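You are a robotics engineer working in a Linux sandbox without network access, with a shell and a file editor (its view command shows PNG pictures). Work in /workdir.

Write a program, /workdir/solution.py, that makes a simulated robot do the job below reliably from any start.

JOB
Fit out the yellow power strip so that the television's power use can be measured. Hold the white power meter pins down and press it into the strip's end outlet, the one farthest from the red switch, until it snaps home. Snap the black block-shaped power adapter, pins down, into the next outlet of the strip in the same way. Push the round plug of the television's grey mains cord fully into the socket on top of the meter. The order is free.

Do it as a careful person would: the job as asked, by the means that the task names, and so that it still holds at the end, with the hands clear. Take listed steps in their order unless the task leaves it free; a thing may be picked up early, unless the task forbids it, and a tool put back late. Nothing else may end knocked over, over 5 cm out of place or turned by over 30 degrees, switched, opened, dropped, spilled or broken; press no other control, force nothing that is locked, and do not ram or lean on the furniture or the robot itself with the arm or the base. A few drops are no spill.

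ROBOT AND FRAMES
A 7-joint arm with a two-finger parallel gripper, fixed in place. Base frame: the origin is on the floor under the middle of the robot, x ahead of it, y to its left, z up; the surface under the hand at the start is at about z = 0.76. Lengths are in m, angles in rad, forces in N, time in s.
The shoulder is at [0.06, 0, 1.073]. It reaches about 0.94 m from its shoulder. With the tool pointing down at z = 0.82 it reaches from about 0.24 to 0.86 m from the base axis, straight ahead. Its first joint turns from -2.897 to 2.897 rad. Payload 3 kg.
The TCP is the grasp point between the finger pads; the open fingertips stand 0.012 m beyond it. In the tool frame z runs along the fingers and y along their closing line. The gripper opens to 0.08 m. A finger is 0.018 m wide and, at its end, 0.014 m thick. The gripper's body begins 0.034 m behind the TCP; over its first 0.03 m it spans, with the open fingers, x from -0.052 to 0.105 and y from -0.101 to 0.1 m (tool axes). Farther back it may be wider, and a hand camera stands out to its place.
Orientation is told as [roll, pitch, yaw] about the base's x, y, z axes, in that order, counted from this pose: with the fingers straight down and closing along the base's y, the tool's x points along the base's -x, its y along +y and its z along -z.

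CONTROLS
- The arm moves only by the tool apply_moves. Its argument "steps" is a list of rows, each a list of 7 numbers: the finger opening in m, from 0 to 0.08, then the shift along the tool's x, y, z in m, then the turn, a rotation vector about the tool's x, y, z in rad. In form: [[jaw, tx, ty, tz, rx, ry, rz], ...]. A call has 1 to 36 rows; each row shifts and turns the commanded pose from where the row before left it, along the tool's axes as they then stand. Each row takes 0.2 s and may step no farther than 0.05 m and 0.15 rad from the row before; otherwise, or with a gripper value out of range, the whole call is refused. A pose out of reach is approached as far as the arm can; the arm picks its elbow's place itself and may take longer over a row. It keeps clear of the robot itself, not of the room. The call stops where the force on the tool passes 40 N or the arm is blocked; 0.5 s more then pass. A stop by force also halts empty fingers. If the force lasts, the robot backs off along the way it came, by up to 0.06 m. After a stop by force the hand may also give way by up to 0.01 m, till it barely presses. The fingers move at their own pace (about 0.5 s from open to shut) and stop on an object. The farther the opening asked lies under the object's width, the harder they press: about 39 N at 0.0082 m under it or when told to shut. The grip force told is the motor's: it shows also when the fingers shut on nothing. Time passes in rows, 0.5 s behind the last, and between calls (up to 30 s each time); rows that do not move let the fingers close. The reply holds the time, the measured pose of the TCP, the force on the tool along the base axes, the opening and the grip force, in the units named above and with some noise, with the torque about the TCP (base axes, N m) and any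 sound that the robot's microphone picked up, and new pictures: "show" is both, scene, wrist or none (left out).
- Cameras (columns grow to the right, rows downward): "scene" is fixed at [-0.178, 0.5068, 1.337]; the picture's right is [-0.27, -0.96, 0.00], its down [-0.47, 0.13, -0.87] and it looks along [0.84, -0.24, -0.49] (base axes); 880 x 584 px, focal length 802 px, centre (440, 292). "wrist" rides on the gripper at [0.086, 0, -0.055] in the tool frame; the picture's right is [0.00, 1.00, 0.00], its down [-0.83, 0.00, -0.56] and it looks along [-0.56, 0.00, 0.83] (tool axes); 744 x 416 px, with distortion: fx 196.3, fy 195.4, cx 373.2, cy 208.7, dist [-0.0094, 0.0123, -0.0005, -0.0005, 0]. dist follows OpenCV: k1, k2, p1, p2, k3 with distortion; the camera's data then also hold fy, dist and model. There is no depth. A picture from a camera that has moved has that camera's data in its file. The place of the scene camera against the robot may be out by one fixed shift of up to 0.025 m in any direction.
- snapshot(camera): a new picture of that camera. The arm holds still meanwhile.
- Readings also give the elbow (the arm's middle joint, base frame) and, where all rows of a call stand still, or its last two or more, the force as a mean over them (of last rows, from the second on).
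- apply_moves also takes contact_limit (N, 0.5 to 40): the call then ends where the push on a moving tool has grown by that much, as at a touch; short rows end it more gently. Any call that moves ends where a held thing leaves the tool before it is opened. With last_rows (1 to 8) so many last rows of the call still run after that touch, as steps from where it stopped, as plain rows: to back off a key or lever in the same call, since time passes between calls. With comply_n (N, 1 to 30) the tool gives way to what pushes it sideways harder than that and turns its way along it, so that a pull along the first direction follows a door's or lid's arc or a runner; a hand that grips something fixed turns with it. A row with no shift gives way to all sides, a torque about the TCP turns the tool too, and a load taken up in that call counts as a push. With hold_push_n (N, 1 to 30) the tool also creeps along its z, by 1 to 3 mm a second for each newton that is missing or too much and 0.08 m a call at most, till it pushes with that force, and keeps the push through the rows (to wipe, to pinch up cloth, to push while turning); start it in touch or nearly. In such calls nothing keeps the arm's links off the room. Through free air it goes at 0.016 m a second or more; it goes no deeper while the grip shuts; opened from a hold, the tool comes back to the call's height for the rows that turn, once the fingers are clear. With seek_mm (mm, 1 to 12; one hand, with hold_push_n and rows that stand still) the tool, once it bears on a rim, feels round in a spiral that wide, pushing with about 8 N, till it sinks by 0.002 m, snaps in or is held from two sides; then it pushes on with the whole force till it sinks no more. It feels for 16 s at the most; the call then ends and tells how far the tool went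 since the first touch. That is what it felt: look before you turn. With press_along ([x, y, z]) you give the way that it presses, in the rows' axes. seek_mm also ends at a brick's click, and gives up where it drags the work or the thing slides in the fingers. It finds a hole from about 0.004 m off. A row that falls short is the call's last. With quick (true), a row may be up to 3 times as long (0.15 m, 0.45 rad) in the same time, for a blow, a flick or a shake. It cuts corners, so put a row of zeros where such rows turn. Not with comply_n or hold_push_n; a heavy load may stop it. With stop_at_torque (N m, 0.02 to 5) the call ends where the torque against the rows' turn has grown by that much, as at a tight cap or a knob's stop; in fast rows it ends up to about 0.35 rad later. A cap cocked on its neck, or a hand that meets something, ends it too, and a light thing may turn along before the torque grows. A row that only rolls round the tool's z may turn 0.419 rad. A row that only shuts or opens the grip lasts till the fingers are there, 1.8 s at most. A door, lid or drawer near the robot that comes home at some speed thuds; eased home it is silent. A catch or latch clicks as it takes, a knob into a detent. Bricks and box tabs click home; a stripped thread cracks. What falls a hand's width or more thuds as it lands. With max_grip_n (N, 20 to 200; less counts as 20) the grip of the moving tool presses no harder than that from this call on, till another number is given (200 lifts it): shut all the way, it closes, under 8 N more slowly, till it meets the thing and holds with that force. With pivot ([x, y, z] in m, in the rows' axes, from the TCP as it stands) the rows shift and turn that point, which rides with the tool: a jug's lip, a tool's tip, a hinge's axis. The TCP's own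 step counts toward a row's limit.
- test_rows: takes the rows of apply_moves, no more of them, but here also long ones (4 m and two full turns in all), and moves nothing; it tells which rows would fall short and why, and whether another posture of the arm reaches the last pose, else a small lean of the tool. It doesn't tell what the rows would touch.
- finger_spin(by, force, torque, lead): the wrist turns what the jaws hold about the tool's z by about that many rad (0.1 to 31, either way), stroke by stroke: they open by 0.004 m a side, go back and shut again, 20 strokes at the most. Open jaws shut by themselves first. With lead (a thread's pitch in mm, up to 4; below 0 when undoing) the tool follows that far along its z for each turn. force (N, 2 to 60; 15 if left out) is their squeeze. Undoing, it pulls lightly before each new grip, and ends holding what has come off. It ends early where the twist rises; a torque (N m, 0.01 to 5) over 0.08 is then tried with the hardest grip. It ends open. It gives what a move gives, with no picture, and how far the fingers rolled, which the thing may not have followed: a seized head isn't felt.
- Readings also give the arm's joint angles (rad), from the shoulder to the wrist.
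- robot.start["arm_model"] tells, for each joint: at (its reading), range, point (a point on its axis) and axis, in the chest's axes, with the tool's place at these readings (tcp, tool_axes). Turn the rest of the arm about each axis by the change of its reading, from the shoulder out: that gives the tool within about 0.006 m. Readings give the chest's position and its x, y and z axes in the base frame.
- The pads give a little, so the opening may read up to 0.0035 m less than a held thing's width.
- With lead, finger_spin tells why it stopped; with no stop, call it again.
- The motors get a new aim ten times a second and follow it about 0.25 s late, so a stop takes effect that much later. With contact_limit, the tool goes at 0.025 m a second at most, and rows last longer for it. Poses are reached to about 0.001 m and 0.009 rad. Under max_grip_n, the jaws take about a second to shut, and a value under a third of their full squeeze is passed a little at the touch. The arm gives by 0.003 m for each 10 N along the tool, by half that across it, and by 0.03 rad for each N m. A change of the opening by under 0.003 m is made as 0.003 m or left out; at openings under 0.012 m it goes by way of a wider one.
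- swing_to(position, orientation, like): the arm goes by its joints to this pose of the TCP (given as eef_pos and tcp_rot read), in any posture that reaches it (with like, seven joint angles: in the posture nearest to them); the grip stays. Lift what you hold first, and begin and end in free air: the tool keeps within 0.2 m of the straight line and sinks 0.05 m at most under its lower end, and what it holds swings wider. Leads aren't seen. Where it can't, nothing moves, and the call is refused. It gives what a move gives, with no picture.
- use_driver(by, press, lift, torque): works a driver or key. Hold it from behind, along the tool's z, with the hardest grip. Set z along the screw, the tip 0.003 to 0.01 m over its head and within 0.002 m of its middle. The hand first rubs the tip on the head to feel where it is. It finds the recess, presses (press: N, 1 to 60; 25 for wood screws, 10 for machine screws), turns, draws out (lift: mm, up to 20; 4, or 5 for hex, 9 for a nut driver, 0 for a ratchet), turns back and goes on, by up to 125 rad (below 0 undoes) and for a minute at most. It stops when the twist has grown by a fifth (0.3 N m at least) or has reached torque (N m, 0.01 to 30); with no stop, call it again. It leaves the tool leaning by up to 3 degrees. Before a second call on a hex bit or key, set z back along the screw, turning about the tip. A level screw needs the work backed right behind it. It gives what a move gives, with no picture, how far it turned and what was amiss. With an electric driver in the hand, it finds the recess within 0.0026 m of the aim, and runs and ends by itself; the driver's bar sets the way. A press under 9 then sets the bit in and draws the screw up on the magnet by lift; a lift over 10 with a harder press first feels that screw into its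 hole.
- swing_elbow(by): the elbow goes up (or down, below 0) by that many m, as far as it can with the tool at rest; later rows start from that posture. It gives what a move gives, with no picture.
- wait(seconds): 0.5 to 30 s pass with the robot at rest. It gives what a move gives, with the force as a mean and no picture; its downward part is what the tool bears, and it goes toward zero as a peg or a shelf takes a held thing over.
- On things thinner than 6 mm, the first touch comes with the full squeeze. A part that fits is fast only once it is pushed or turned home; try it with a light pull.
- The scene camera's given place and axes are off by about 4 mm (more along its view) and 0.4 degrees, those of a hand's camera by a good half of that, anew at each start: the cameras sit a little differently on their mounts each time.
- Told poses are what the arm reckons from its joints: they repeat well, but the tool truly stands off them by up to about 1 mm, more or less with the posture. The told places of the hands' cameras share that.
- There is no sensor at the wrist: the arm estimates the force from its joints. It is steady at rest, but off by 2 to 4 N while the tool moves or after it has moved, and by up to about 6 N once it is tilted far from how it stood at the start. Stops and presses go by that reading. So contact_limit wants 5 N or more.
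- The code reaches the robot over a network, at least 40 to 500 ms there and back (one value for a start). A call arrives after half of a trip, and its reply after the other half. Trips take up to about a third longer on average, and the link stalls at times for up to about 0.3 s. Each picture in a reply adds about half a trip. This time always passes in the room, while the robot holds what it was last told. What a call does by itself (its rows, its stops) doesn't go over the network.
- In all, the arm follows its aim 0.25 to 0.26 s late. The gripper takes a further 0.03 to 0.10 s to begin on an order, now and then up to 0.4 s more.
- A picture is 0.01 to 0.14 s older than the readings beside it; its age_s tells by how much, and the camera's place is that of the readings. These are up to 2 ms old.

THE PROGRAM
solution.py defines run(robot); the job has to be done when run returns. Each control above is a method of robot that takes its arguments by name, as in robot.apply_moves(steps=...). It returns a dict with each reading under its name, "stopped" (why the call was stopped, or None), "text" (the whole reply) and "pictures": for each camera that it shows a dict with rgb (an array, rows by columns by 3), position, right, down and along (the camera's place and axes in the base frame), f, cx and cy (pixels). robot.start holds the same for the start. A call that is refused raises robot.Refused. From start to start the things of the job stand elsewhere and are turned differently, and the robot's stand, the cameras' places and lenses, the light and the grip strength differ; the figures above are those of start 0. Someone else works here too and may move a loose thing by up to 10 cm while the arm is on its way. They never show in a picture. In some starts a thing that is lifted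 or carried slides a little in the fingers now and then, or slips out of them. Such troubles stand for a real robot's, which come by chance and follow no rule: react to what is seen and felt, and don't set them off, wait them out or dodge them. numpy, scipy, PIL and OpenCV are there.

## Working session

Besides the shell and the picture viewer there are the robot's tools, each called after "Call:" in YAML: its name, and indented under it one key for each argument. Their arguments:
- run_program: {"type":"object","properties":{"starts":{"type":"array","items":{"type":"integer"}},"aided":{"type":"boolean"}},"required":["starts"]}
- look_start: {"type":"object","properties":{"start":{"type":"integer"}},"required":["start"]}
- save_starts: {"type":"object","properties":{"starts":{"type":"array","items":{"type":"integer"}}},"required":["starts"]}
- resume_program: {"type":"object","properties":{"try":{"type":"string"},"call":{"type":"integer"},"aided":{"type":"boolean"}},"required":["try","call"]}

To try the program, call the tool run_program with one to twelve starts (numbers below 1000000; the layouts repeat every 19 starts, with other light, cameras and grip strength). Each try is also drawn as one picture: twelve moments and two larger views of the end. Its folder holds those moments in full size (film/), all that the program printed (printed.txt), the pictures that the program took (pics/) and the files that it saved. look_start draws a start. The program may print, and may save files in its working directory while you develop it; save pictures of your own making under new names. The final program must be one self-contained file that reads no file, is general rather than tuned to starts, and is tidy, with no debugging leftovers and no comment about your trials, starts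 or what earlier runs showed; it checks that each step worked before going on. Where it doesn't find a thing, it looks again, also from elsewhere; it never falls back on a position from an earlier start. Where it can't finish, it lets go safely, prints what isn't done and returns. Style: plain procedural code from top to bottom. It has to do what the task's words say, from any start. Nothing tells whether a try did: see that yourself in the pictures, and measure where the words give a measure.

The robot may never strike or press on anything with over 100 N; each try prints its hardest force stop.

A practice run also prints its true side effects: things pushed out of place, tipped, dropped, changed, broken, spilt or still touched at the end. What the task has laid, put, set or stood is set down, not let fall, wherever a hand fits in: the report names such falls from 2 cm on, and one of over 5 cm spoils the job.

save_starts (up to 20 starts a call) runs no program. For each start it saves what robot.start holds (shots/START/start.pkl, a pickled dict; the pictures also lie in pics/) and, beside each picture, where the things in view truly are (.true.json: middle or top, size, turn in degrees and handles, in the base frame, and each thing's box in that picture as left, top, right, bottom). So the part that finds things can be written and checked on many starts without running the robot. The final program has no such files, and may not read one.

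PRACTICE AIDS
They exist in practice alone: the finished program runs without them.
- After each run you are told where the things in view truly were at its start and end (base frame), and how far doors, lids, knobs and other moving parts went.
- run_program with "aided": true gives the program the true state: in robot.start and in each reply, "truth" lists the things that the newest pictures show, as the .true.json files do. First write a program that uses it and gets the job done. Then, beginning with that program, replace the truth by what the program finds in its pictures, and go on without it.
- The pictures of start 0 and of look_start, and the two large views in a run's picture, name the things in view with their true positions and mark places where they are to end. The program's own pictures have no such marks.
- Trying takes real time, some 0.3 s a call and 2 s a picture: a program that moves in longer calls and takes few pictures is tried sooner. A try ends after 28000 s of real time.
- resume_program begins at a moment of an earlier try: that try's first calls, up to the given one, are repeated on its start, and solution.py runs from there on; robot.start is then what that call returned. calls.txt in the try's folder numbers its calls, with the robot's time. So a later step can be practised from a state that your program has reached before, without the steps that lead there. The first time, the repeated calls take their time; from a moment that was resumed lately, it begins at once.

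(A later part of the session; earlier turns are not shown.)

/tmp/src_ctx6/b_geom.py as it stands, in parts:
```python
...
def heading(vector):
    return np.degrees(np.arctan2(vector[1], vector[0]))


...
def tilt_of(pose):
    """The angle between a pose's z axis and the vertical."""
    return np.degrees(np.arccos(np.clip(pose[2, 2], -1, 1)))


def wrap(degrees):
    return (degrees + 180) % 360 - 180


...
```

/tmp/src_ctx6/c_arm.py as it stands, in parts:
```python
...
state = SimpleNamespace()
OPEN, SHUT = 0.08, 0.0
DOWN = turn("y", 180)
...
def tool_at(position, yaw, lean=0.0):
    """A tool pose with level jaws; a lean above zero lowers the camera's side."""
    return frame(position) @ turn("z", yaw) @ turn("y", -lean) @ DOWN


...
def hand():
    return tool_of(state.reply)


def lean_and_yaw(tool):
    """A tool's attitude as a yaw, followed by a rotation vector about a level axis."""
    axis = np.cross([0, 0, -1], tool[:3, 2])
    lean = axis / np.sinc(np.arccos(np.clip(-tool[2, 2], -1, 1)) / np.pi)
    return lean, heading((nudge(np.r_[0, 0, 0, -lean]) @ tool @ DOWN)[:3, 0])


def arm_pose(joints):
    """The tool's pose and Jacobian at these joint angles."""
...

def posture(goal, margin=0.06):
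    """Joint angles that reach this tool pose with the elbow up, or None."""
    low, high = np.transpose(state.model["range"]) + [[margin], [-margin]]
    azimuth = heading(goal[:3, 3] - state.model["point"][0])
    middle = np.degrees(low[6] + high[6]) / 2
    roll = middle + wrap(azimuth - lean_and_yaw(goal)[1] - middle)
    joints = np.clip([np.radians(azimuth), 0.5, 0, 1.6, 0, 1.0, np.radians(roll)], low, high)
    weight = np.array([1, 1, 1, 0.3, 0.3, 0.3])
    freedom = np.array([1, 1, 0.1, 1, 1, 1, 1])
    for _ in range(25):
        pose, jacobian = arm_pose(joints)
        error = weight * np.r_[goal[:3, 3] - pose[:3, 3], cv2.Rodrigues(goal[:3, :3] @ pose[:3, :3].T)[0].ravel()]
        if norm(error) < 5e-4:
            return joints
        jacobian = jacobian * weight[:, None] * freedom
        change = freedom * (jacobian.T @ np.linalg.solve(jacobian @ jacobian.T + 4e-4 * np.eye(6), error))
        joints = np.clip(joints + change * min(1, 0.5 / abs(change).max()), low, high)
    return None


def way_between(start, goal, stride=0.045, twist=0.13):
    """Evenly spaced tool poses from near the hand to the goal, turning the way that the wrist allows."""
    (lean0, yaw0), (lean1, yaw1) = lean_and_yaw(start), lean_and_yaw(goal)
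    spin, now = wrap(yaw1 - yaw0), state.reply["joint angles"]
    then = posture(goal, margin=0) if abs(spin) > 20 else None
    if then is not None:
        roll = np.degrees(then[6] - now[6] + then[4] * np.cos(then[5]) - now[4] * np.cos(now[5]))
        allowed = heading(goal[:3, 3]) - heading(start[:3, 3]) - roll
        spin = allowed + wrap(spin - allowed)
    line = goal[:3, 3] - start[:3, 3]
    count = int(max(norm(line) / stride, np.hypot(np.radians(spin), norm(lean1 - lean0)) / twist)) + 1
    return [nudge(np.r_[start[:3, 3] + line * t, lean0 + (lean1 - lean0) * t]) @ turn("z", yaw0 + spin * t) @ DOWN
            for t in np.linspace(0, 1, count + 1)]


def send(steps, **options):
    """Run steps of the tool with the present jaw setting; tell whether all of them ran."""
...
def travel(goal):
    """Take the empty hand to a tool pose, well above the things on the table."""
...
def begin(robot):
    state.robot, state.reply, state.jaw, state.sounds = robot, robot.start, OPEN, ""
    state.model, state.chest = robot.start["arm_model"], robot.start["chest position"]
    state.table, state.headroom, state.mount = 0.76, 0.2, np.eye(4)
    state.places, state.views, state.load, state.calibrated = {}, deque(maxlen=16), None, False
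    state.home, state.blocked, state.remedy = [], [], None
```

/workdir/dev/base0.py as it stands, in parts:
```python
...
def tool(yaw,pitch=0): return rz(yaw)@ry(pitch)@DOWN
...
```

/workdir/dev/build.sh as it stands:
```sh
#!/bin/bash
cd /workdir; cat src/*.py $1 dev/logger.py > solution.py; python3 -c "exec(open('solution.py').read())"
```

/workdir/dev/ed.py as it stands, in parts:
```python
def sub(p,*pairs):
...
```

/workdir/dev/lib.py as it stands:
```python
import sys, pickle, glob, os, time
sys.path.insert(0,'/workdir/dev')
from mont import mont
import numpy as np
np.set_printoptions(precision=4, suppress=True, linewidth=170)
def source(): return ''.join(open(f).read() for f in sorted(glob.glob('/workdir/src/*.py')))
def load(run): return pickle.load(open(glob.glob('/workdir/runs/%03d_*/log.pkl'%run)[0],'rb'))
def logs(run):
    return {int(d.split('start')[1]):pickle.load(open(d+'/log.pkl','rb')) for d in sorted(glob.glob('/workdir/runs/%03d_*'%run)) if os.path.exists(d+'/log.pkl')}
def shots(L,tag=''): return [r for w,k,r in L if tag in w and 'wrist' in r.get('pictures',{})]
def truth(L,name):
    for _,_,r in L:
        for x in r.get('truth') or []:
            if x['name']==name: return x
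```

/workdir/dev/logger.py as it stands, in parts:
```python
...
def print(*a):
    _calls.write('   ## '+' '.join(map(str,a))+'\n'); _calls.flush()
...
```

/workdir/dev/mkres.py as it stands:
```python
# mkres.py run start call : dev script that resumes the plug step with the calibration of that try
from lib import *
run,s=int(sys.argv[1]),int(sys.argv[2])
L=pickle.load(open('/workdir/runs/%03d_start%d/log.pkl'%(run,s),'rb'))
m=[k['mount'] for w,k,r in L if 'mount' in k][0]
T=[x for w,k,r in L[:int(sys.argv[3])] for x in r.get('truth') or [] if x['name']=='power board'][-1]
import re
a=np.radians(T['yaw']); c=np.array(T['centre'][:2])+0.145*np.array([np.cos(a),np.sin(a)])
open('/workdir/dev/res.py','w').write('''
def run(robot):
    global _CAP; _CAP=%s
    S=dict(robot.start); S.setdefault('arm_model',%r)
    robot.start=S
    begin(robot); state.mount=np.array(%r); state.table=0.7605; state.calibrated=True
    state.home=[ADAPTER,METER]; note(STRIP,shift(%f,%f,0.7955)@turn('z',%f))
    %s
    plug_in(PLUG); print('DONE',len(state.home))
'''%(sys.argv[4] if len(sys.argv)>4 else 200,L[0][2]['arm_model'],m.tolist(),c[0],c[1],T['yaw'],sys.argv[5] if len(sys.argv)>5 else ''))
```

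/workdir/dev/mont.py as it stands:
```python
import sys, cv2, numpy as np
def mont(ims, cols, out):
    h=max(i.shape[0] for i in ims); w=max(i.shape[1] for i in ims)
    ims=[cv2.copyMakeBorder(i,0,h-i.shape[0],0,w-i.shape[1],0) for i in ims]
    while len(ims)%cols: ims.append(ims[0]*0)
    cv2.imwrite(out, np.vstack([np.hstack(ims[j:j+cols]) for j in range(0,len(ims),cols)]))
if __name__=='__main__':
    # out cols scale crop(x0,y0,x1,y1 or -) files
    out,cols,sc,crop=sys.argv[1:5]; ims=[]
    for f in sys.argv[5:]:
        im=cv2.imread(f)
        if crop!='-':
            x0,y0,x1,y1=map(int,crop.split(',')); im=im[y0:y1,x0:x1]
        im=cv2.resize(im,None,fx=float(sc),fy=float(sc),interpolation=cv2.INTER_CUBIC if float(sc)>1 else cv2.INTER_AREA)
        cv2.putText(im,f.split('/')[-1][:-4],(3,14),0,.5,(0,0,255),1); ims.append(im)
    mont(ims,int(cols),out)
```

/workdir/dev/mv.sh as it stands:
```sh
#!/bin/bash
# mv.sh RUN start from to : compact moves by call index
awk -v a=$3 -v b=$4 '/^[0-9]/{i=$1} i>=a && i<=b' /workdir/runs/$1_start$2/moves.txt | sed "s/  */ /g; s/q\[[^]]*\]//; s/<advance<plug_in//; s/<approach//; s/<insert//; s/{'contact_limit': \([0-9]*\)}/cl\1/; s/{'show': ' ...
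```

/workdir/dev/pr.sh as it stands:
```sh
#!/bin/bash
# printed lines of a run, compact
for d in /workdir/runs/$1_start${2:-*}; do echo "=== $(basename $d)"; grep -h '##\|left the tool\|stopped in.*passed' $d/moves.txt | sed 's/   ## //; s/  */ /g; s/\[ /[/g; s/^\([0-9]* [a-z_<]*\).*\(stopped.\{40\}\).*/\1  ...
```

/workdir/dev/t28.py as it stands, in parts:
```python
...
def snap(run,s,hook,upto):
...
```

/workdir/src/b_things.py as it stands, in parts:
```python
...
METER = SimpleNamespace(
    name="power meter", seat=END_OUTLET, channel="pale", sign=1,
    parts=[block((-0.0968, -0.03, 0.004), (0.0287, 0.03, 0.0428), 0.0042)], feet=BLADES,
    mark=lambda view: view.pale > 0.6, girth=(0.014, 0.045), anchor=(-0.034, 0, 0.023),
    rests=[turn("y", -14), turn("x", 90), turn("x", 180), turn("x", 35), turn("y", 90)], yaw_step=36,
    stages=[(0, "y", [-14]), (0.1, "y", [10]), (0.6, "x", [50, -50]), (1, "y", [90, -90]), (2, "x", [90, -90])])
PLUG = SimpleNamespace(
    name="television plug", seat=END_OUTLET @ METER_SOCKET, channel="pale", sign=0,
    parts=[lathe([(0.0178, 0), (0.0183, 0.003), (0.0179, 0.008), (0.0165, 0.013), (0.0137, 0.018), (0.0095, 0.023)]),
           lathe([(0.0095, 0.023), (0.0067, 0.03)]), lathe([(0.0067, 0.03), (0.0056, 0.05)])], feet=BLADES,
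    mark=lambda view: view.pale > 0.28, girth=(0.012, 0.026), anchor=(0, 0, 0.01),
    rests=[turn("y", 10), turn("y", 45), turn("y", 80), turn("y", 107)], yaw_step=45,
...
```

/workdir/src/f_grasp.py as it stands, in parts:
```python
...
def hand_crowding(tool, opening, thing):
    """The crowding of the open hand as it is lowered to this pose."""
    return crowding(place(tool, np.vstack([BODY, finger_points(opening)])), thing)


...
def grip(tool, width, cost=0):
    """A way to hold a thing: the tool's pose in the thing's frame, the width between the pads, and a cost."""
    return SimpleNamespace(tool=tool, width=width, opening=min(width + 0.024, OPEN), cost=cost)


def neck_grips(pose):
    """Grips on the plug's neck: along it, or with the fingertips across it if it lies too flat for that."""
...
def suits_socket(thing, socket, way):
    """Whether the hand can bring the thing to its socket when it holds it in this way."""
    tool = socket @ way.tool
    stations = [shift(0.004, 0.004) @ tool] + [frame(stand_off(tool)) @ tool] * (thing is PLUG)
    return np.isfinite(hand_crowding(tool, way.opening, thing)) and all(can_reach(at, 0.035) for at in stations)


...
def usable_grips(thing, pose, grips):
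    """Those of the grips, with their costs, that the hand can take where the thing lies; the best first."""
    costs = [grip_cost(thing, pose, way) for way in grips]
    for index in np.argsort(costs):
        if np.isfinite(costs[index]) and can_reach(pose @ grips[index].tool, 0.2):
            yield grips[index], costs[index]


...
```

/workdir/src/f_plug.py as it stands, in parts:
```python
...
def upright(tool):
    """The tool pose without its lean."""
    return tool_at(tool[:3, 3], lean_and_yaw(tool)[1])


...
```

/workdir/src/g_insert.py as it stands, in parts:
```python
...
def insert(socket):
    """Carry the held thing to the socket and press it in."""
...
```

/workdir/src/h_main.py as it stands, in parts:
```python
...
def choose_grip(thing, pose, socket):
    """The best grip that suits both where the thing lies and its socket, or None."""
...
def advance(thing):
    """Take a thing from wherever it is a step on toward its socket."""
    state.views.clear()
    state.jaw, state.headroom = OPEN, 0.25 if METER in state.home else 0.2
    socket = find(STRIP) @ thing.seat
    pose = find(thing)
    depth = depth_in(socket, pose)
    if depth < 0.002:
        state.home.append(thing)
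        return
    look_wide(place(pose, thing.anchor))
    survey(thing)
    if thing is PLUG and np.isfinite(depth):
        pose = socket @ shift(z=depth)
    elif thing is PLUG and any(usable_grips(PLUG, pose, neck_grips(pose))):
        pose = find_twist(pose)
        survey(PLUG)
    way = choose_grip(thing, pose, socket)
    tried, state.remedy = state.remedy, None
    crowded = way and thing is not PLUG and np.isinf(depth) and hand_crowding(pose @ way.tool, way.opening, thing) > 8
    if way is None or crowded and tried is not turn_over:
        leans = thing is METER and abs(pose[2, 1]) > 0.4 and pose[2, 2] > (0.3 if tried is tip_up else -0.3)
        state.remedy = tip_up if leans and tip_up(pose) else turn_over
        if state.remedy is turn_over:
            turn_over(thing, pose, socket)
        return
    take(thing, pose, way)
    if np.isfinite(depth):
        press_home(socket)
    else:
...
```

```bash
cd /workdir; dev/pr.sh 032 114 'signs\|depth' | cut -c1-150 | head -70
```

```text
=== 032_start114
inspect television plug 0.66 [0.567 0.48 0.86 ] 102 0.082
inspect television plug 0.7 [0.658 0.385 0.778] 103 0.0
twist 6 0.62 13.18 0.81 yaw 147
 truth plug: dyaw -1 tilt 105/106 d [1. 0. 0.]
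turn over 644 106 -> 45 [0.478 0.428 0.76 ] lean 45
take television plug yaw 53.0 lean 16 theta 90 crowd 2
unmoved 0.88 [0. -0. -1. -13. -0. -1.]
unmoved 0.64 [-0. -0. -1. -20. 13. -13.]
transport [0, 22, 23, 20, 18, 15, 11, 10, 11, 11, 11, 11]
held 0.7 [0. 0.3 0.5 0.2 1. -2. ]
 truth plug: dyaw 97 tilt 66/69 d [1. 1. -0.]
transport [9, 10, 11, 11, 11, 10, 10, 10]
held 0.69 [-0.1 0.3 0.4 -0.3 -0.3 0.2]
 truth plug: dyaw 102 tilt 42/45 d [1. 1. -1.]
Traceback (most recent call last):
```

```bash
cd /workdir; python3 dev/mkres.py 30 114 264 130 "return probe()"; cat >> dev/res.py <<'E'
def probe():
    for spot in ((0.618,0.522),(0.55,0.3)):
        az=heading(spot)
        for y0,sg in ((-100,-1),(190,1)):
            travel(tool_at((*spot,0.96),az+y0))
            for k in range(7):
                send([np.r_[0,0,0,0,0,-sg*np.radians(4)]]*3)
                print(round(wrap(lean_and_yaw(hand())[1]-az)),round(tilt_of(hand()@DOWN),1),np.round(hand()[:3,3],3),state.reply['joint angles'],state.reply['stopped'])
E
dev/build.sh dev/res.py
```

```text
(no output)
```

Call:
resume_program:
  try: "030_start114"
  call: 264
  aided: true

```text
start 114: the program ran to its end; ended at 607 s after 33 calls; force stops 0; side effects: none; picture: runs/033_start114/film.png
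truly, at the start (base frame, m): second board outlet middle [0.493, 0.57, 0.794], turned -33.0 degrees; right board outlet middle [0.6, 0.5, 0.794], turned -33.0 degrees; television plug middle [0.626, 0.359, 0.783], turned 152.0 degrees; meter outlet middle [0.427, 0.336, 0.82], turned -52.0 degrees; meter reset key middle [0.416, 0.381, 0.81], slid to -0.0 (shut 0.0, open 0.001); power meter middle [0.409, 0.359, 0.782], turned -52.0 degrees; meter mode key middle [0.402, 0.4, 0.804], slid to -0.0 (shut 0.0, open 0.001); power adapter middle [0.379, 0.506, 0.791], turned -45.0 degrees; light pen plug middle [0.732, 0.168, 0.767], turned 45.0 degrees
truly, at the end (base frame, m): television plug middle [0.652, 0.379, 0.775], turned 148.0 degrees; meter outlet middle [0.618, 0.522, 0.838], turned -28.0 degrees; power meter middle [0.586, 0.539, 0.809], turned -28.0 degrees; meter reset key middle [0.589, 0.559, 0.84], slid to -0.0 (shut 0.0, open 0.001); light pen plug middle [0.732, 0.168, 0.767], turned 45.0 degrees; meter mode key middle [0.568, 0.57, 0.84], slid to -0.0 (shut 0.0, open 0.001); power adapter middle [0.501, 0.581, 0.811], turned -28.0 degrees; gamepad plug middle [0.756, 0.521, 0.791], turned -91.0 degrees; power board middle [0.488, 0.592, 0.777], turned -28.0 degrees; console reset button middle [0.862, 0.402, 0.831], slid to -0.0 (shut 0.0, open 0.003); phono plug middle [0.849, 0.312, 0.765], turned 164.0 degrees; console power switch middle [0.862, 0.434, 0.832], slid to 0.012 (shut 0.0, open 0.012); light pen middle [0.828, 0.128, 0.767], turned -45.0 degrees; television mains cord middle [0.883, 0.224, 0.775]; game cartridge middle [0.901, 0.474, 0.828], turned -91.0 degrees; gamepad cord middle [0.772, 0.595, 0.767]
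truly, parts that move: meter reset key slides from 0 (shut) to 1 (open) mm: -0 at the start, -0 to -0 on the way, -0 at the end; meter mode key slides from 0 (shut) to 1 (open) mm: -0 at the start, -0 to -0 on the way, -0 at the end; console reset button slides from 0 (shut) to 3 (open) mm: -0 at the start, -0 to -0 on the way, -0 at the end; console power switch slides from 0 (shut) to 12 (open) mm: 12 at the start, 12 to 12 on the way, 12 at the end
```

```bash
cd /workdir; dev/pr.sh 033 114 | cut -c1-170 | head -70
```

```text
=== 033_start114
-112 0.3 [0.618 0.522 0.961] [0.777, 0.826, -0.042, 1.107, 0.035, 1.211, 1.99] None
-124 0.2 [0.618 0.522 0.961] [1.007, 0.866, -0.422, 1.105, 0.339, 1.234, 2.073] None
-136 0.2 [0.618 0.521 0.961] [1.321, 1.141, -1.133, 1.059, 0.977, 1.436, 2.072] None
-140 0.2 [0.619 0.522 0.96 ] [1.372, 1.468, -1.663, 1.033, 1.527, 1.7, 2.077] None
-140 0.2 [0.618 0.522 0.96 ] [1.375, 1.468, -1.662, 1.033, 1.525, 1.7, 2.079] None
-140 0.2 [0.618 0.522 0.96 ] [1.375, 1.466, -1.662, 1.033, 1.525, 1.7, 2.079] None
-140 0.2 [0.618 0.522 0.96 ] [1.375, 1.466, -1.662, 1.033, 1.525, 1.7, 2.079] None
-158 0.1 [0.618 0.522 0.961] [0.73, 0.824, 0.037, 1.11, -0.03, 1.21, -3.464] None
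-146 0.0 [0.618 0.522 0.961] [0.675, 0.827, 0.126, 1.112, -0.099, 1.21, -3.637] None
-134 0.3 [0.618 0.522 0.961] [0.325, 0.963, 0.754, 1.084, -0.628, 1.306, -3.641] None
-124 0.2 [0.618 0.522 0.96 ] [0.131, 1.41, 1.573, 1.031, -1.435, 1.656, -3.648] None
-125 0.1 [0.618 0.522 0.96 ] [0.129, 1.408, 1.573, 1.035, -1.433, 1.655, -3.639] None
-125 0.1 [0.618 0.522 0.96 ] [0.129, 1.408, 1.573, 1.035, -1.433, 1.655, -3.639] None
-125 0.1 [0.618 0.522 0.96 ] [0.129, 1.408, 1.573, 1.035, -1.433, 1.655, -3.639] None
-112 0.2 [0.55 0.3 0.96] [0.517, 0.211, 0.035, 2.1, -0.014, 0.829, 2.019] None
-124 0.2 [0.55 0.3 0.961] [1.185, 0.264, -0.658, 2.094, 0.218, 0.845, 2.059] None
-136 0.3 [0.55 0.3 0.961] [1.607, 0.457, -1.126, 2.073, 0.531, 0.929, 2.066] None
-148 0.2 [0.55 0.3 0.961] [1.777, 0.768, -1.381, 2.04, 0.866, 1.108, 2.072] None
-160 0.2 [0.55 0.3 0.961] [1.78, 1.477, -1.726, 1.986, 1.417, 1.672, 2.075] None
-161 0.0 [0.55 0.301 0.96 ] [1.763, 1.574, -1.775, 1.983, 1.492, 1.759, 2.075] None
-161 0.0 [0.55 0.3 0.96] [1.724, 1.723, -1.857, 1.984, 1.597, 1.892, 2.072] None
-158 0.2 [0.55 0.3 0.961] [0.552, 0.211, -0.002, 2.094, 0.002, 0.836, -3.477] None
-146 0.1 [0.55 0.3 0.96] [0.351, 0.216, 0.204, 2.096, -0.061, 0.836, -3.641] None
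-134 0.1 [0.55 0.3 0.961] [-0.361, 0.354, 0.953, 2.086, -0.379, 0.88, -3.634] None
-122 0.3 [0.55 0.301 0.96 ] [-0.611, 0.6, 1.264, 2.058, -0.698, 1.004, -3.637] None
-110 0.1 [0.55 0.299 0.961] [-0.71, 1.023, 1.511, 2.014, -1.084, 1.297, -3.639] None
-104 0.3 [0.55 0.3 0.96] [-0.648, 1.649, 1.815, 1.983, -1.543, 1.822, -3.641] None
-104 0.3 [0.549 0.3 0.96 ] [-0.627, 1.723, 1.855, 1.984, -1.595, 1.89, -3.639] None
```

```bash
cd /workdir; python3 - <<'E'
import sys; sys.path.insert(0,'dev')
from ed import sub
sub('c_arm.py',(('def posture(','def way_between('),'''def posture(goal, margin=0.06):
    """Joint angles that reach this tool pose with the elbow up, or None."""
    low, high = np.transpose(state.model["range"]) + [[margin], [-margin]]
    low[2], high[2] = -state.swivel, state.swivel
    azimuth = heading(goal[:3, 3] - state.model["point"][0])
    middle = np.degrees(low[6] + high[6]) / 2
    roll = middle + wrap(azimuth - lean_and_yaw(goal)[1] - middle)
    joints = np.clip([np.radians(azimuth), 0.5, 0, 1.6, 0, 1.0, np.radians(roll)], low, high)
    weight = np.array([1, 1, 1, 0.3, 0.3, 0.3])
    for _ in range(25):
        pose, jacobian = arm_pose(joints)
        error = weight * np.r_[goal[:3, 3] - pose[:3, 3], cv2.Rodrigues(goal[:3, :3] @ pose[:3, :3].T)[0].ravel()]
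        if norm(error) < 5e-4:
            return joints
        freedom = np.array([1, 1, 0.1, 1, 1, 1, 1])
        for _ in range(2):
            effect = jacobian * weight[:, None] * freedom
            change = freedom * (effect.T @ np.linalg.solve(effect @ effect.T + 4e-4 * np.eye(6), error))
            at_stop = joints == np.where(change > 0, high, low)
            freedom = np.where(at_stop, 0, 1) if at_stop.any() else freedom
        joints = np.clip(joints + change * min(1, 0.5 / (abs(change).max() + 1e-9)), low, high)
    return None


'''),('state.home, state.blocked, state.remedy = [], [], None','state.home, state.blocked, state.remedy, state.swivel = [], [], None, 0.1'))
sub('h_main.py',('''    state.jaw, state.headroom = OPEN, 0.25 if METER in state.home else 0.2
''','''    state.jaw, state.swivel, state.headroom = OPEN, 0.1, 0.25 if METER in state.home else 0.2
'''),('''    way = choose_grip(thing, pose, socket)
''','''    way = choose_grip(thing, pose, socket)
    if way is None and thing is PLUG:
        state.swivel = 1.3
        way = choose_grip(thing, pose, socket)
'''))
E
cat > dev/t45.py <<'E'
from t28 import *
H,(thing,pose,socket)=snap(31,114,'choose_grip',0); globals().update(H)
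for sw in (0.1,1.3):
    state.swivel=sw; t=time.time()
    print([ (y,None if (q:=posture(tool_at((.618,.522,.89),40+y))) is None else round(q[2],2)) for y in range(-160,-105,4)],time.time()-t)
    for w,c in islice(usable_grips(PLUG,pose,neck_grips(pose)),12):
        u=grip(upright(w.tool),w.width)
        print(round(c),round(tilt_of(w.tool@DOWN)),round(tilt_of(pose@w.tool@DOWN)),hand_crowding(pose@w.tool,w.opening,PLUG),suits_socket(PLUG,socket,w),suits_socket(PLUG,socket,u),lean_and_yaw(socket@u.tool)[1])
# old against new
O={}; exec(''.join(open(f).read() for f in sorted(glob.glob('/tmp/src_ctx6/*.py'))),O); O['state'].__dict__.update(state.__dict__); state.swivel=.1
rng=np.random.default_rng(0); n=np.zeros((2,2),int)
for _ in range(600):
    g=tool_at((rng.uniform(.35,.72),rng.uniform(.1,.6),rng.uniform(.78,1.0)),rng.uniform(0,360),rng.uniform(-50,50))
    n[int(O['posture'](g) is not None),int(posture(g) is not None)]+=1
print(n)
E
python3 dev/t45.py
```

```text
[(-160, np.float64(0.0)), (-156, np.float64(0.0)), (-152, np.float64(0.0)), (-148, None), (-144, None), (-140, None), (-136, None), (-132, None), (-128, None), (-124, None), (-120, None), (-116, None), (-112, np.float64(0.0)), (-108, np.float64(0.0))] 0.08101987838745117
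632 83 22 4 False False -102.40615631635977
669 93 12 3 False False -102.40615631635974
[(-160, np.float64(0.0)), (-156, np.float64(0.0)), (-152, np.float64(0.0)), (-148, np.float64(0.15)), (-144, np.float64(0.34)), (-140, np.float64(0.51)), (-136, np.float64(0.71)), (-132, np.float64(0.93)), (-128, np.float64(-0.72)), (-124, np.float64(-0.52)), (-120, np.float64(-0.35)), (-116, np.float64(-0.16)), (-112, np.float64(0.0)), (-108, np.float64(0.0))] 0.016816377639770508
632 83 22 4 True True -102.40615631635977
655 65 40 3 True True 77.59384368364026
669 93 12 3 False True -102.40615631635974
[[113   4]
 [  0 483]]
```

```bash
cd /workdir; python3 dev/mkres.py 30 114 264 170 "note(PLUG,shift(0.657,0.385,0.778)@turn('z',-124)@turn('y',105))"; dev/build.sh dev/res.py
```

```text
(no output)
```

Call:
resume_program:
  try: "030_start114"
  call: 264
  aided: true

```text
start 114: the program ran to its end; ended at 876 s after 170 calls; force stops 0; side effects: none; picture: runs/034_start114/film.png
truly, at the start (base frame, m): second board outlet middle [0.493, 0.57, 0.794], turned -33.0 degrees; right board outlet middle [0.6, 0.5, 0.794], turned -33.0 degrees; television plug middle [0.626, 0.359, 0.783], turned 152.0 degrees; meter outlet middle [0.427, 0.336, 0.82], turned -52.0 degrees; meter reset key middle [0.416, 0.381, 0.81], slid to -0.0 (shut 0.0, open 0.001); power meter middle [0.409, 0.359, 0.782], turned -52.0 degrees; meter mode key middle [0.402, 0.4, 0.804], slid to -0.0 (shut 0.0, open 0.001); power adapter middle [0.379, 0.506, 0.791], turned -45.0 degrees; light pen plug middle [0.732, 0.168, 0.767], turned 45.0 degrees
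truly, at the end (base frame, m): television plug middle [0.634, 0.515, 0.858], turned -34.0 degrees; meter outlet middle [0.634, 0.515, 0.838], turned -34.0 degrees; meter mode key middle [0.589, 0.569, 0.84], slid to -0.0 (shut 0.0, open 0.001); meter reset key middle [0.609, 0.556, 0.84], slid to -0.0 (shut 0.0, open 0.001); power meter middle [0.604, 0.536, 0.809], turned -34.0 degrees; power adapter middle [0.525, 0.588, 0.81], turned -35.0 degrees; power board middle [0.512, 0.6, 0.777], turned -35.0 degrees; gamepad plug middle [0.756, 0.521, 0.791], turned -91.0 degrees; power board switch middle [0.384, 0.689, 0.796], turned to 12.0 degrees (shut -12.0, open 12.0); gamepad cord middle [0.772, 0.595, 0.767]; phono plug middle [0.719, 0.736, 0.765], turned -37.0 degrees; phono plug middle [0.731, 0.75, 0.765], turned -27.0 degrees; adapter cord middle [0.788, 0.704, 0.771]; console power switch middle [0.862, 0.434, 0.832], slid to 0.012 (shut 0.0, open 0.012); coiled av lead middle [0.444, 0.808, 0.806], turned -53.0 degrees; console reset button middle [0.862, 0.402, 0.831], slid to -0.0 (shut 0.0, open 0.003)
truly, parts that move: meter reset key slides from 0 (shut) to 1 (open) mm: -0 at the start, -0 to -0 on the way, -0 at the end; meter mode key slides from 0 (shut) to 1 (open) mm: -0 at the start, -0 to -0 on the way, -0 at the end; console reset button slides from 0 (shut) to 3 (open) mm: -0 at the start, -0 to -0 on the way, -0 at the end; console power switch slides from 0 (shut) to 12 (open) mm: 12 at the start, 12 to 12 on the way, 12 at the end; universal remote mute key slides from 0 (shut) to 1 (open) mm: -0 at the start, -0 to -0 on the way, -0 at the end; universal remote louder key slides from 0 (shut) to 1 (open) mm: -0 at the start, -0 to -0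 on the way, -0 at the end; power board switch turns from -12 (shut) to 12 (open) degrees: 12 at the start, 12 to 12 on the way, 12 at the end; universal remote right key slides from 0 (shut) to 1 (open) mm: -0 at the start, -0 to -0 on the way, -0 at the end
CRASH s(steps=rows, **options)
                  ~~~~~~~~~~~~~~~~~~~~~~~^^^^^^^^^^^^^^^^^^^^^^^
  File "solution.py", line 1467, in call
    if len(s.log)>globals().get('_CAP',620): raise SystemError('dev cap')
                                             ^^^^^^^^^^^^^^^^^^^^^^^^^^^^
SystemError: dev cap
```

```bash
cd /workdir; dev/pr.sh 034 114 'signs\|depth' | cut -c1-150 | head -70
```

```text
=== 034_start114
inspect television plug 0.83 [0.657 0.385 0.778] 106 0.001
twist 2 0.71 12.59 3.73 yaw 149
 truth plug: dyaw 1 tilt 105/105 d [2. 0. 1.]
take television plug yaw 55.0 lean 22 theta 83 crowd 3
unmoved 0.77 [0. -0. 0. 0. 7. -1.]
unmoved 0.5 [0. -1. 1. 17. 4. -8.]
stand 277.0799217113953 [0.598 0.288 0.76 ] (array([1.003 , 1.0508, 0. ]), np.float64(-43.668073831616724)) 0.0
transport [0, 25, 26, 27, 27, 26, 26, 25, 23, 22, 20, 18]
held 0.84 [-0. 0.1 -0. -0.9 0. -1.2]
 truth plug: dyaw 3 tilt 87/88 d [2. -0. 1.]
transport [17, 18, 18, 18, 18, 18, 18, 18, 21, 19, 18, 16]
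held 0.64 [0. -0. -2.8 0.5 3.7 1.1]
 truth plug: dyaw 10 tilt 52/56 d [2. 1. -1.]
transport [16, 17, 16, 16, 16, 15, 13, 11, 10, 10, 10, 10]
held 0.88 [0. 0.1 0. -2. -0.4 0.7]
 truth plug: dyaw 8 tilt 13/16 d [0. 1. -2.]
transport [10, 10, 10, 10, 10, 10, 10]
held 0.58 [-0. -0. -0. -0.1 -1.1 1.3]
 truth plug: dyaw 8 tilt 4/2 d [-0. 1. -2.]
stood [-4.9, 0.4, 18.2] [0.38, 0.24, -0.19] 4
stood [-2.6, 3.9, 16.6] [0.5, 0.09, -0.08] 3
stood [-4.8, 5.0, 15.6] [0.54, 0.27, 0.02] 2
stood [-3.4, 4.5, 16.4] [0.56, 0.22, 0.16] 3
stood [-4.8, 3.6, 15.4] [0.33, 0.07, 0.01] 15
held 0.05 [-0. -0.1 0. 1.7 4.2 0.1]
 truth plug: dyaw -2 tilt 24/0 d [-10. 10. -13.]
transport [19, 10, 10, 10, 10, 10, 10, 10, 10, 10, 10, 10]
held 0.81 [0. -0. 11.8 1.1 31.2 0.2]
 truth plug: dyaw -0 tilt 24/31 d [-2. -0. 3.]
transport [25, 10, 11, 11, 11, 11, 11, 11, 11, 11, 11, 11]
held 0.67 [0.1 0. 0.1 1.4 -0.1 0.8]
 truth plug: dyaw 1 tilt 28/34 d [-1. -1. 2.]
transport [11, 10, 11, 11, 11, 11, 11, 11, 11, 11, 11, 12]
held 0.71 [0. 0. -0. -0.5 0.9 -0.4]
 truth plug: dyaw 1 tilt 34/41 d [-1. -1. 3.]
transport [12, 11, 13, 13, 15, 15, 15, 12, 12, 12, 12, 12]
held 0.67 [0. 0.1 0.1 -0.8 -0.6 -0.4]
 truth plug: dyaw 0 tilt 37/43 d [1. -2. 3.]
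transport [11, 10, 12, 12, 12, 12, 12, 12, 12, 12, 12, 12]
held 0.77 [-0. 0. 0. -1.2 -1.8 -0.6]
 truth plug: dyaw -1 tilt 35/38 d [2. -1. 2.]
transport [11, 10, 12, 12, 12, 12, 12, 12, 12, 12, 60, 67]
held 0.84 [0. -0. -0. 0.1 -1.4 0.4]
 truth plug: dyaw -1 tilt 25/26 d [3. 1. 3.]
transport [66, 70, 71, 71, 73]
held 0.83 [-0. -0.1 -0.1 0.8 -0.2 0.7]
 truth plug: dyaw 0 tilt 21/21 d [2. 1. 2.]
transport [73, 71, 72, 82]
held 0.83 [0. -0. -0. -0.2 -0. 0.1]
 truth plug: dyaw -1 tilt 18/18 d [2. 1. 2.]
transport [82, 84, 84, 85]
held 0.86 [0.1 0. 0. 0.1 0.3 0.3]
 truth plug: dyaw 0 tilt 15/15 d [2. 1. 3.]
transport [85, 85, 87, 87]
held 0.86 [0. -0. -1.5 0.1 1.4 -0. ]
 truth plug: dyaw -0 tilt 12/13 d [2. 1. 2.]
transport [86, 87, 88, 88]
held 0.6 [0. -0. -0. 0.5 0.1 0.1]
 truth plug: dyaw 0 tilt 9/9 d [1. 1. 2.]
transport [88, 87, 88, 88]
held 0.49 [-0. -0. 0. -0.1 0.8 -0. ]
 truth plug: dyaw 0 tilt 6/6 d [1. 1. 2.]
transport [89, 87, 88, 88]
held 0.58 [-0. -0. -0. 0.1 0.7 -0.1]
 truth plug: dyaw -0 tilt 4/3 d [1. 1. 2.]
transport [88, 87, 89, 89]
held 0.6 [-0. -0. -0. 0.3 -0.3 0.2]
 truth plug: dyaw -0 tilt 3/0 d [1. 1. 2.]
unmoved 1.0 [0. 0. 1. -10. 5. -4.]
```

```bash
cd /workdir; cat > dev/t46.py <<'E'
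# t46.py run start : moves of the strip by call
import pickle,sys,glob
for f in sorted(glob.glob('/workdir/runs/%03d_start%s/log.pkl'%(int(sys.argv[1]),sys.argv[2] if len(sys.argv)>2 else '*'))):
  L=pickle.load(open(f,'rb')); last=None; print(f.split('/')[-2])
  for i,(w,k,r) in enumerate(L):
    for x in r.get('truth') or []:
        if x['name']=='power board':
            v=(*x['centre'][:2],x['yaw'])
            if last is None or max(abs(v[0]-last[0]),abs(v[1]-last[1]))>.0025 or abs(v[2]-last[2])>1: print(' ',i,w[:60],v,r['force']); last=v
E
python3 dev/t46.py 34 114; dev/pr.sh 034 114 'signs\|depth\|transport' | cut -c1-150 | tail -n +50 | head -30; W=140 dev/mv.sh 034 114 60 100 | grep -v '##' | cut -c1-130
```

```text
034_start114
  0 start (0.488, 0.592, -28.0) [0.0, -1.1, -0.2]
  138 move<let_go<advance<plug_in (0.506, 0.586, -28.0) [-1.8, -0.5, -6.4]
  139 move<travel<look<look_round<check_seated (0.543, 0.596, -32.0) [-2.9, 1.2, -10.4]
  140 travel<look<look_round<check_seated<advance<plug_in (0.532, 0.588, -36.0) [-3.8, 0.9, -9.0]
  141 move<travel<look<look_round<check_seated (0.522, 0.591, -36.0) [-2.1, 0.4, -6.8]
  143 move<travel<look<look_round<check_seated (0.512, 0.6, -35.0) [0.0, -1.1, -0.4]
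held 0.6 [-0. -0. -0. 0.3 -0.3 0.2]
 truth plug: dyaw -0 tilt 3/0 d [1. 1. 2.]
unmoved 1.0 [0. 0. 1. -10. 5. -4.]
socket 4 [0.2 -0.6 0. 0. 0. 0.8]
held 0.66 [-0. -0. -0. -0.1 0.3 0. ]
 truth plug: dyaw -0 tilt 3/0 d [1. 1. 2.]
touch 18.7
seek [0.6 1.6 7.9 0.4 0.2 -0.8] it sank and bears again, or is held from t
press 32 snap 2.5 [-6.1, -2.6, 29.3]
still adapter 0.22 -1.7
still power meter 0.49 3.3
seated television plug 0.23
STRIP False
Traceback (most recent call last):
60 transport<set_down<straighten cl12 n11 p[0.6179, 0.3117, 0.825] r[44.8 31.3 8.8] F[-0.9, -1.0, -0.7] op0.0106  
61 look<transport<set_down<straighten  n1 p[0.6178, 0.3117, 0.8248] r[44.8 31.3 8.8] F[-1.4, -1.4, -0.9] op0.0106  
62 transport<set_down<straighten cl12 n11 p[0.6097, 0.2887, 0.8319] r[44.2 71.5 -0.1] F[-1.7, -2.6, 1.0] op0.0106  
63 look<transport<set_down<straighten  n1 p[0.6096, 0.2887, 0.8317] r[44.3 71.5 0. ] F[-2.1, -2.6, 1.3] op0.0106  
64 transport<set_down<straighten cl12 n6 p[0.6063, 0.2791, 0.8296] r[ -7.8 86.5 -54.1] F[-2.6, -2.3, -0.2] op0.0106  
65 look<transport<set_down<straighten  n1 p[0.6062, 0.2792, 0.8298] r[ -7.2 86.4 -53.4] F[-2.4, -1.6, 0.7] op0.0106  
66 move<carry<transport<set_down<straighten cl12 n1 p[0.6066, 0.2802, 0.8285] r[-21.1 85.1 -67.2] F[-2.6, -1.7, -0.5] op0.0106  
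67 move<set_down<straighten cl5 n11 p[0.6064, 0.2797, 0.8177] r[-21.4 85. -67.5] F[-1.5, -2.3, 2.1] op0.0106  stopped in row 7: th
68 bear<straighten  n1 p[0.6065, 0.2797, 0.8177] r[-21.3 85. -67.4] F[-2.2, -1.7, 1.2] op0.0106  
69 bear<straighten  n1 p[0.6073, 0.2797, 0.8174] r[-21.2 85.5 -67.2] F[-5.3, -2.5, 17.0] op0.0106  
70 bear<straighten  n1 p[0.6075, 0.2798, 0.8174] r[-20. 85.5 -66. ] F[-3.6, -2.6, 16.9] op0.0106  
71 bear<straighten  n1 p[0.6077, 0.2798, 0.8173] r[-18.7 85.7 -64.7] F[-3.6, -3.0, 21.5] op0.0106  
72 bear<straighten  n1 p[0.6078, 0.2799, 0.8173] r[-18.1 85.7 -64.2] F[-4.2, -2.0, 21.1] op0.0106  
73 move<straighten  n6 p[0.6057, 0.2817, 0.8193] r[ -5.6 68.4 -51.7] F[-4.9, 0.4, 18.2] op0.0106  
74 bear<straighten  n1 p[0.6059, 0.2816, 0.8193] r[ -5.5 68.3 -51.6] F[-4.6, 0.5, 18.0] op0.0106  
75 bear<straighten  n1 p[0.6063, 0.2816, 0.8193] r[ -5.6 68.4 -51.7] F[-5.4, -0.3, 23.7] op0.0106  
76 bear<straighten  n1 p[0.6065, 0.2815, 0.8193] r[ -5.5 68.3 -51.6] F[-4.8, -0.3, 23.5] op0.0106  
77 move<straighten  n6 p[0.6034, 0.2833, 0.8206] r[ -1.7 51.1 -48.5] F[-2.6, 3.9, 16.6] op0.0109  
78 bear<straighten  n1 p[0.6037, 0.2828, 0.8206] r[ -1.7 51. -48.5] F[-2.2, 3.1, 17.4] op0.0109  
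79 bear<straighten  n1 p[0.6041, 0.2825, 0.8209] r[ -2. 50.9 -48.7] F[-3.9, 1.6, 24.0] op0.0109  
80 bear<straighten  n1 p[0.6044, 0.2823, 0.8209] r[ -1.9 50.9 -48.6] F[-3.6, 1.3, 24.5] op0.0109  
81 move<straighten  n5 p[0.6014, 0.2848, 0.8211] r[ -0.8 34.4 -48. ] F[-4.8, 5.0, 15.6] op0.0109  
82 bear<straighten  n1 p[0.6016, 0.2844, 0.8211] r[ -0.8 34.3 -48. ] F[-3.9, 4.4, 15.6] op0.0109  
83 bear<straighten  n1 p[0.602, 0.2843, 0.8209] r[ -0.9 34.3 -48. ] F[-5.9, 4.1, 22.5] op0.0109  
84 bear<straighten  n1 p[0.6023, 0.2841, 0.8209] r[ -0.9 34.3 -48. ] F[-5.5, 3.7, 22.3] op0.0109  
85 move<straighten  n6 p[0.6002, 0.2855, 0.8206] r[ -0.5 17.3 -47.8] F[-3.4, 4.5, 16.4] op0.0109  
86 bear<straighten  n1 p[0.6004, 0.285, 0.8206] r[ -0.4 17.2 -47.8] F[-3.3, 3.7, 17.0] op0.0109  
87 bear<straighten  n1 p[0.6009, 0.2849, 0.8202] r[ -0.7 17.2 -48.1] F[-5.1, 3.3, 21.9] op0.0109  
88 bear<straighten  n1 p[0.6011, 0.2847, 0.8202] r[ -0.6 17.2 -48.1] F[-4.6, 2.9, 22.2] op0.0109  
89 move<straighten  n6 p[0.5968, 0.2893, 0.8187] r[ -0.3 -0.6 -47.7] F[-4.8, 3.6, 15.4] op0.0109  
90 move<carry<straighten cl12 n4 p[0.5984, 0.2834, 0.8394] r[ -0.7 -0.9 -47.8] F[-0.8, -0.2, -0.1] op0.0109  
91 move<carry<straighten cl12 n2 p[0.5981, 0.2877, 0.8493] r[ -0.2 -0.6 -47.8] F[-0.1, -1.6, -1.7] op0.0109  
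92 look<straighten  n1 p[0.5981, 0.2877, 0.849] r[ -0.2 -0.6 -47.8] F[0.0, -1.5, -1.5] op0.0109  
93 transport cl12 n11 p[0.6, 0.3158, 0.8401] r[-0.5 0. -8.1] F[0.0, -0.3, -1.4] op0.0109  
94 look<transport  n1 p[0.6, 0.3158, 0.8402] r[-0.5 0. -8.1] F[0.4, -0.5, -1.3] op0.0109  
95 transport cl12 n12 p[0.6019, 0.3431, 0.8257] r[ 3.1 -3.4 31.4] F[-0.2, -1.0, 0.4] op0.0109  
96 look<transport  n1 p[0.602, 0.3434, 0.8258] r[ 3. -3.4 31.3] F[-0.4, -1.4, 0.4] op0.0109  
97 transport cl12 n11 p[0.6037, 0.371, 0.8237] r[ 1.3 -9.2 71. ] F[-0.5, 0.0, -0.2] op0.0109  
98 look<transport  n1 p[0.6038, 0.371, 0.8238] r[ 1.3 -9.2 70.9] F[-0.5, -0.1, -0.2] op0.0109  
99 transport cl12 n11 p[0.5937, 0.3999, 0.8201] r[ -7.9 -11.5 111.5] F[-0.6, -1.3, 0.0] op0.0109  
100 look<transport  n1 p[0.5937, 0.3998, 0.82] r[ -7.9 -11.5 111.9] F[-0.9, -1.9, -0.1] op0.0109  
```

View /workdir/runs/034_start114/film.png

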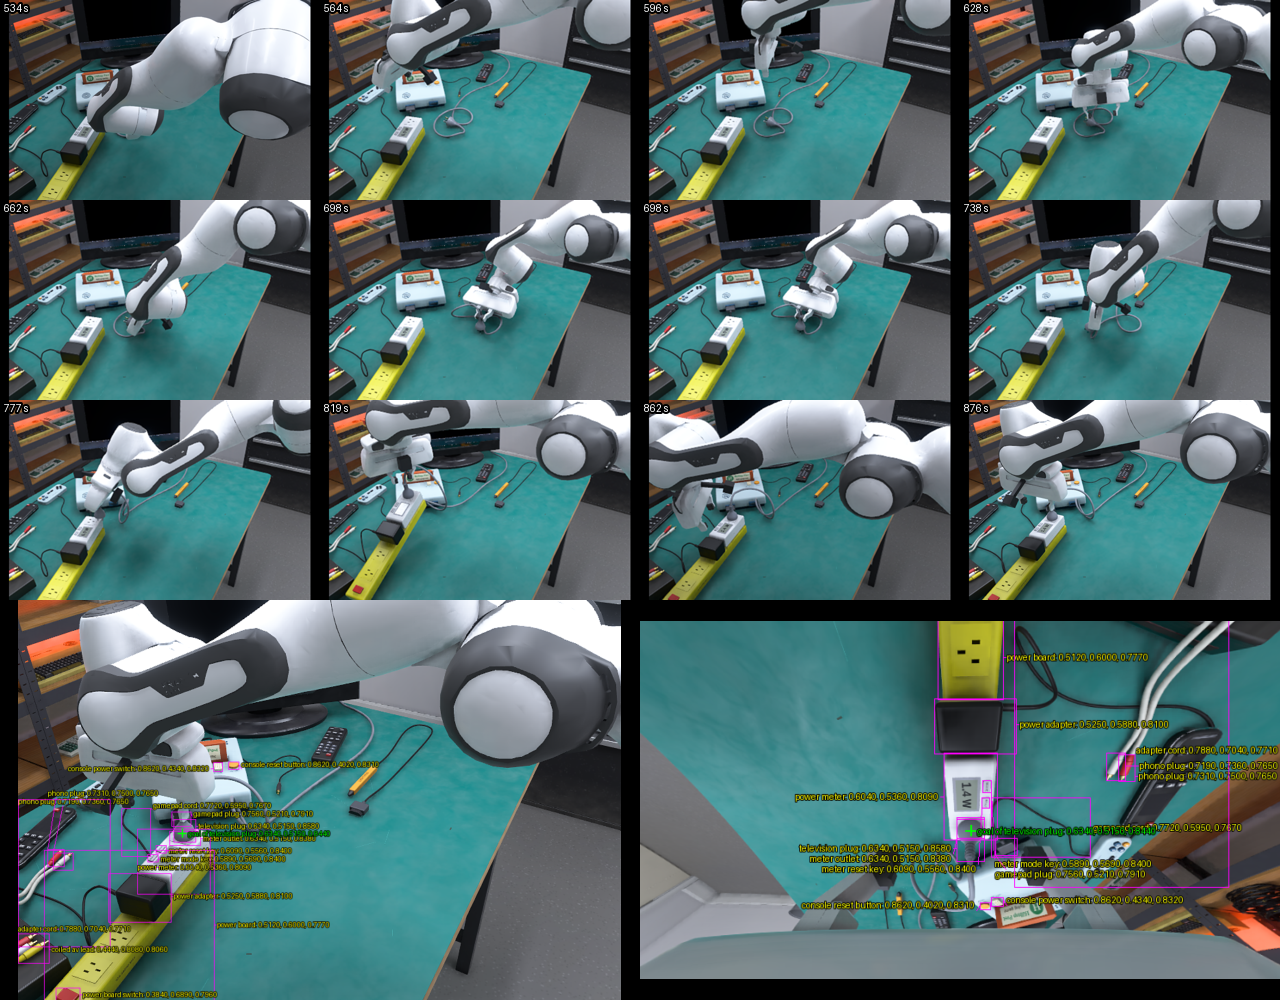

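```bash
cd /workdir; W=150 dev/mv.sh 034 114 132 146 | cut -c1-150; python3 - <<'E'
import cv2,glob,sys
sys.path.insert(0,'dev')
from mont import mont
F=sorted(glob.glob('runs/034_start114/film/*'))
ims=[cv2.imread(F[i]) for i in (7,8,9)]
print(ims[0].shape)
h,w=ims[0].shape[:2]
out=[cv2.resize(ims[0][int(.3*h):int(.8*h),int(.35*w):int(.7*w)],(440,420)),cv2.resize(ims[1][int(.2*h):int(.7*h),int(.2*w):int(.55*w)],(440,420)),cv2.resize(ims[2][int(.1*h):int(.6*h),int(.15*w):int(.5*w)],(440,420))]
import pickle
L=pickle.load(open('runs/034_start114/log.pkl','rb'))
for i in (92,120,141):
    while 'wrist' not in L[i][2].get('pictures',{}): i+=1
    out.append(cv2.resize(L[i][2]['pictures']['wrist']['rgb'][:,150:590,::-1],(440,420)))
mont(out,3,'v/a.png')
E
```

```text
132 bear<press_home<advance  n1 p[0.6205, 0.5227, 0.8854] r[ -2.5 31.6 -107.7] F[-2.2, 0.6, 15.7] op0.0109  
133 bear<press_home  n1 p[0.6205, 0.5226, 0.8854] r[ -2.5 31.5 -107.7] F[-0.4, 2.0, 7.5] op0.0109  
134 bear<press_home<advance  n1 p[0.6205, 0.5225, 0.8854] r[ -2.5 31.4 -107.8] F[-0.5, 2.0, 7.4] op0.0109  
135 bear<press_home  n1 p[0.6205, 0.5224, 0.8854] r[ -2.6 31.4 -107.8] F[-1.7, 2.6, 4.3] op0.0109  
136 bear<press_home<advance  n1 p[0.6205, 0.5223, 0.8854] r[ -2.7 31.3 -107.8] F[-1.7, 2.3, 4.3] op0.0109  
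137 set_jaw<let_go  n4 p[0.6203, 0.5223, 0.8854] r[ -2.5 31.4 -107.8] F[-1.7, -0.6, -1.0] op0.0347  
138 move<let_go  n4 p[0.6231, 0.5214, 0.95] r[ -3.3 30.8 -108.3] F[-1.8, -0.5, -6.4] op0.0347  
139 move<travel<look<look_round<check_seated  n2 p[0.6227, 0.522, 1.0091] r[ -3.3 30.7 -108.2] F[-2.9, 1.2, -10.4] op0.0347  
140 travel<look<look_round<check_seated  n0 p[0.6182, 0.5227, 1.0082] r[ -0.5 -0.2 -160. ] F[-3.8, 0.9, -9.0] op0.0347  
141 move<travel<look<look_round<check_seated  n1 p[0.6199, 0.5194, 0.9755] r[ 0.3 0. -160.1] F[-2.1, 0.4, -6.8] op0.0347  
142 look<look_round<check_seated<advance  n1 p[0.6201, 0.5194, 0.9747] r[ 0.4 -0.1 -160.1] F[-0.2, -0.4, -6.2] op0.035  
143 move<travel<look<look_round<check_seated  n1 p[0.6194, 0.5196, 1.0115] r[ 0.5 0.1 -160. ] F[0.0, -1.1, -0.4] op0.035  thud
144 travel<look<look_round<check_seated  n0 p[0.6185, 0.5213, 1.0103] r[-0.2 0.2 80.2] F[0.0, -0.9, 0.6] op0.035  
145 move<travel<look<look_round<check_seated  n1 p[0.6194, 0.5209, 0.9744] r[ 0.3 0.2 80.2] F[0.9, -1.9, -1.1] op0.035  
146 look<look_round<check_seated<advance  n1 p[0.6193, 0.5212, 0.9749] r[ 0.3 0.1 80.2] F[0.7, -1.6, -0.7] op0.035  
(400, 640, 3)
```

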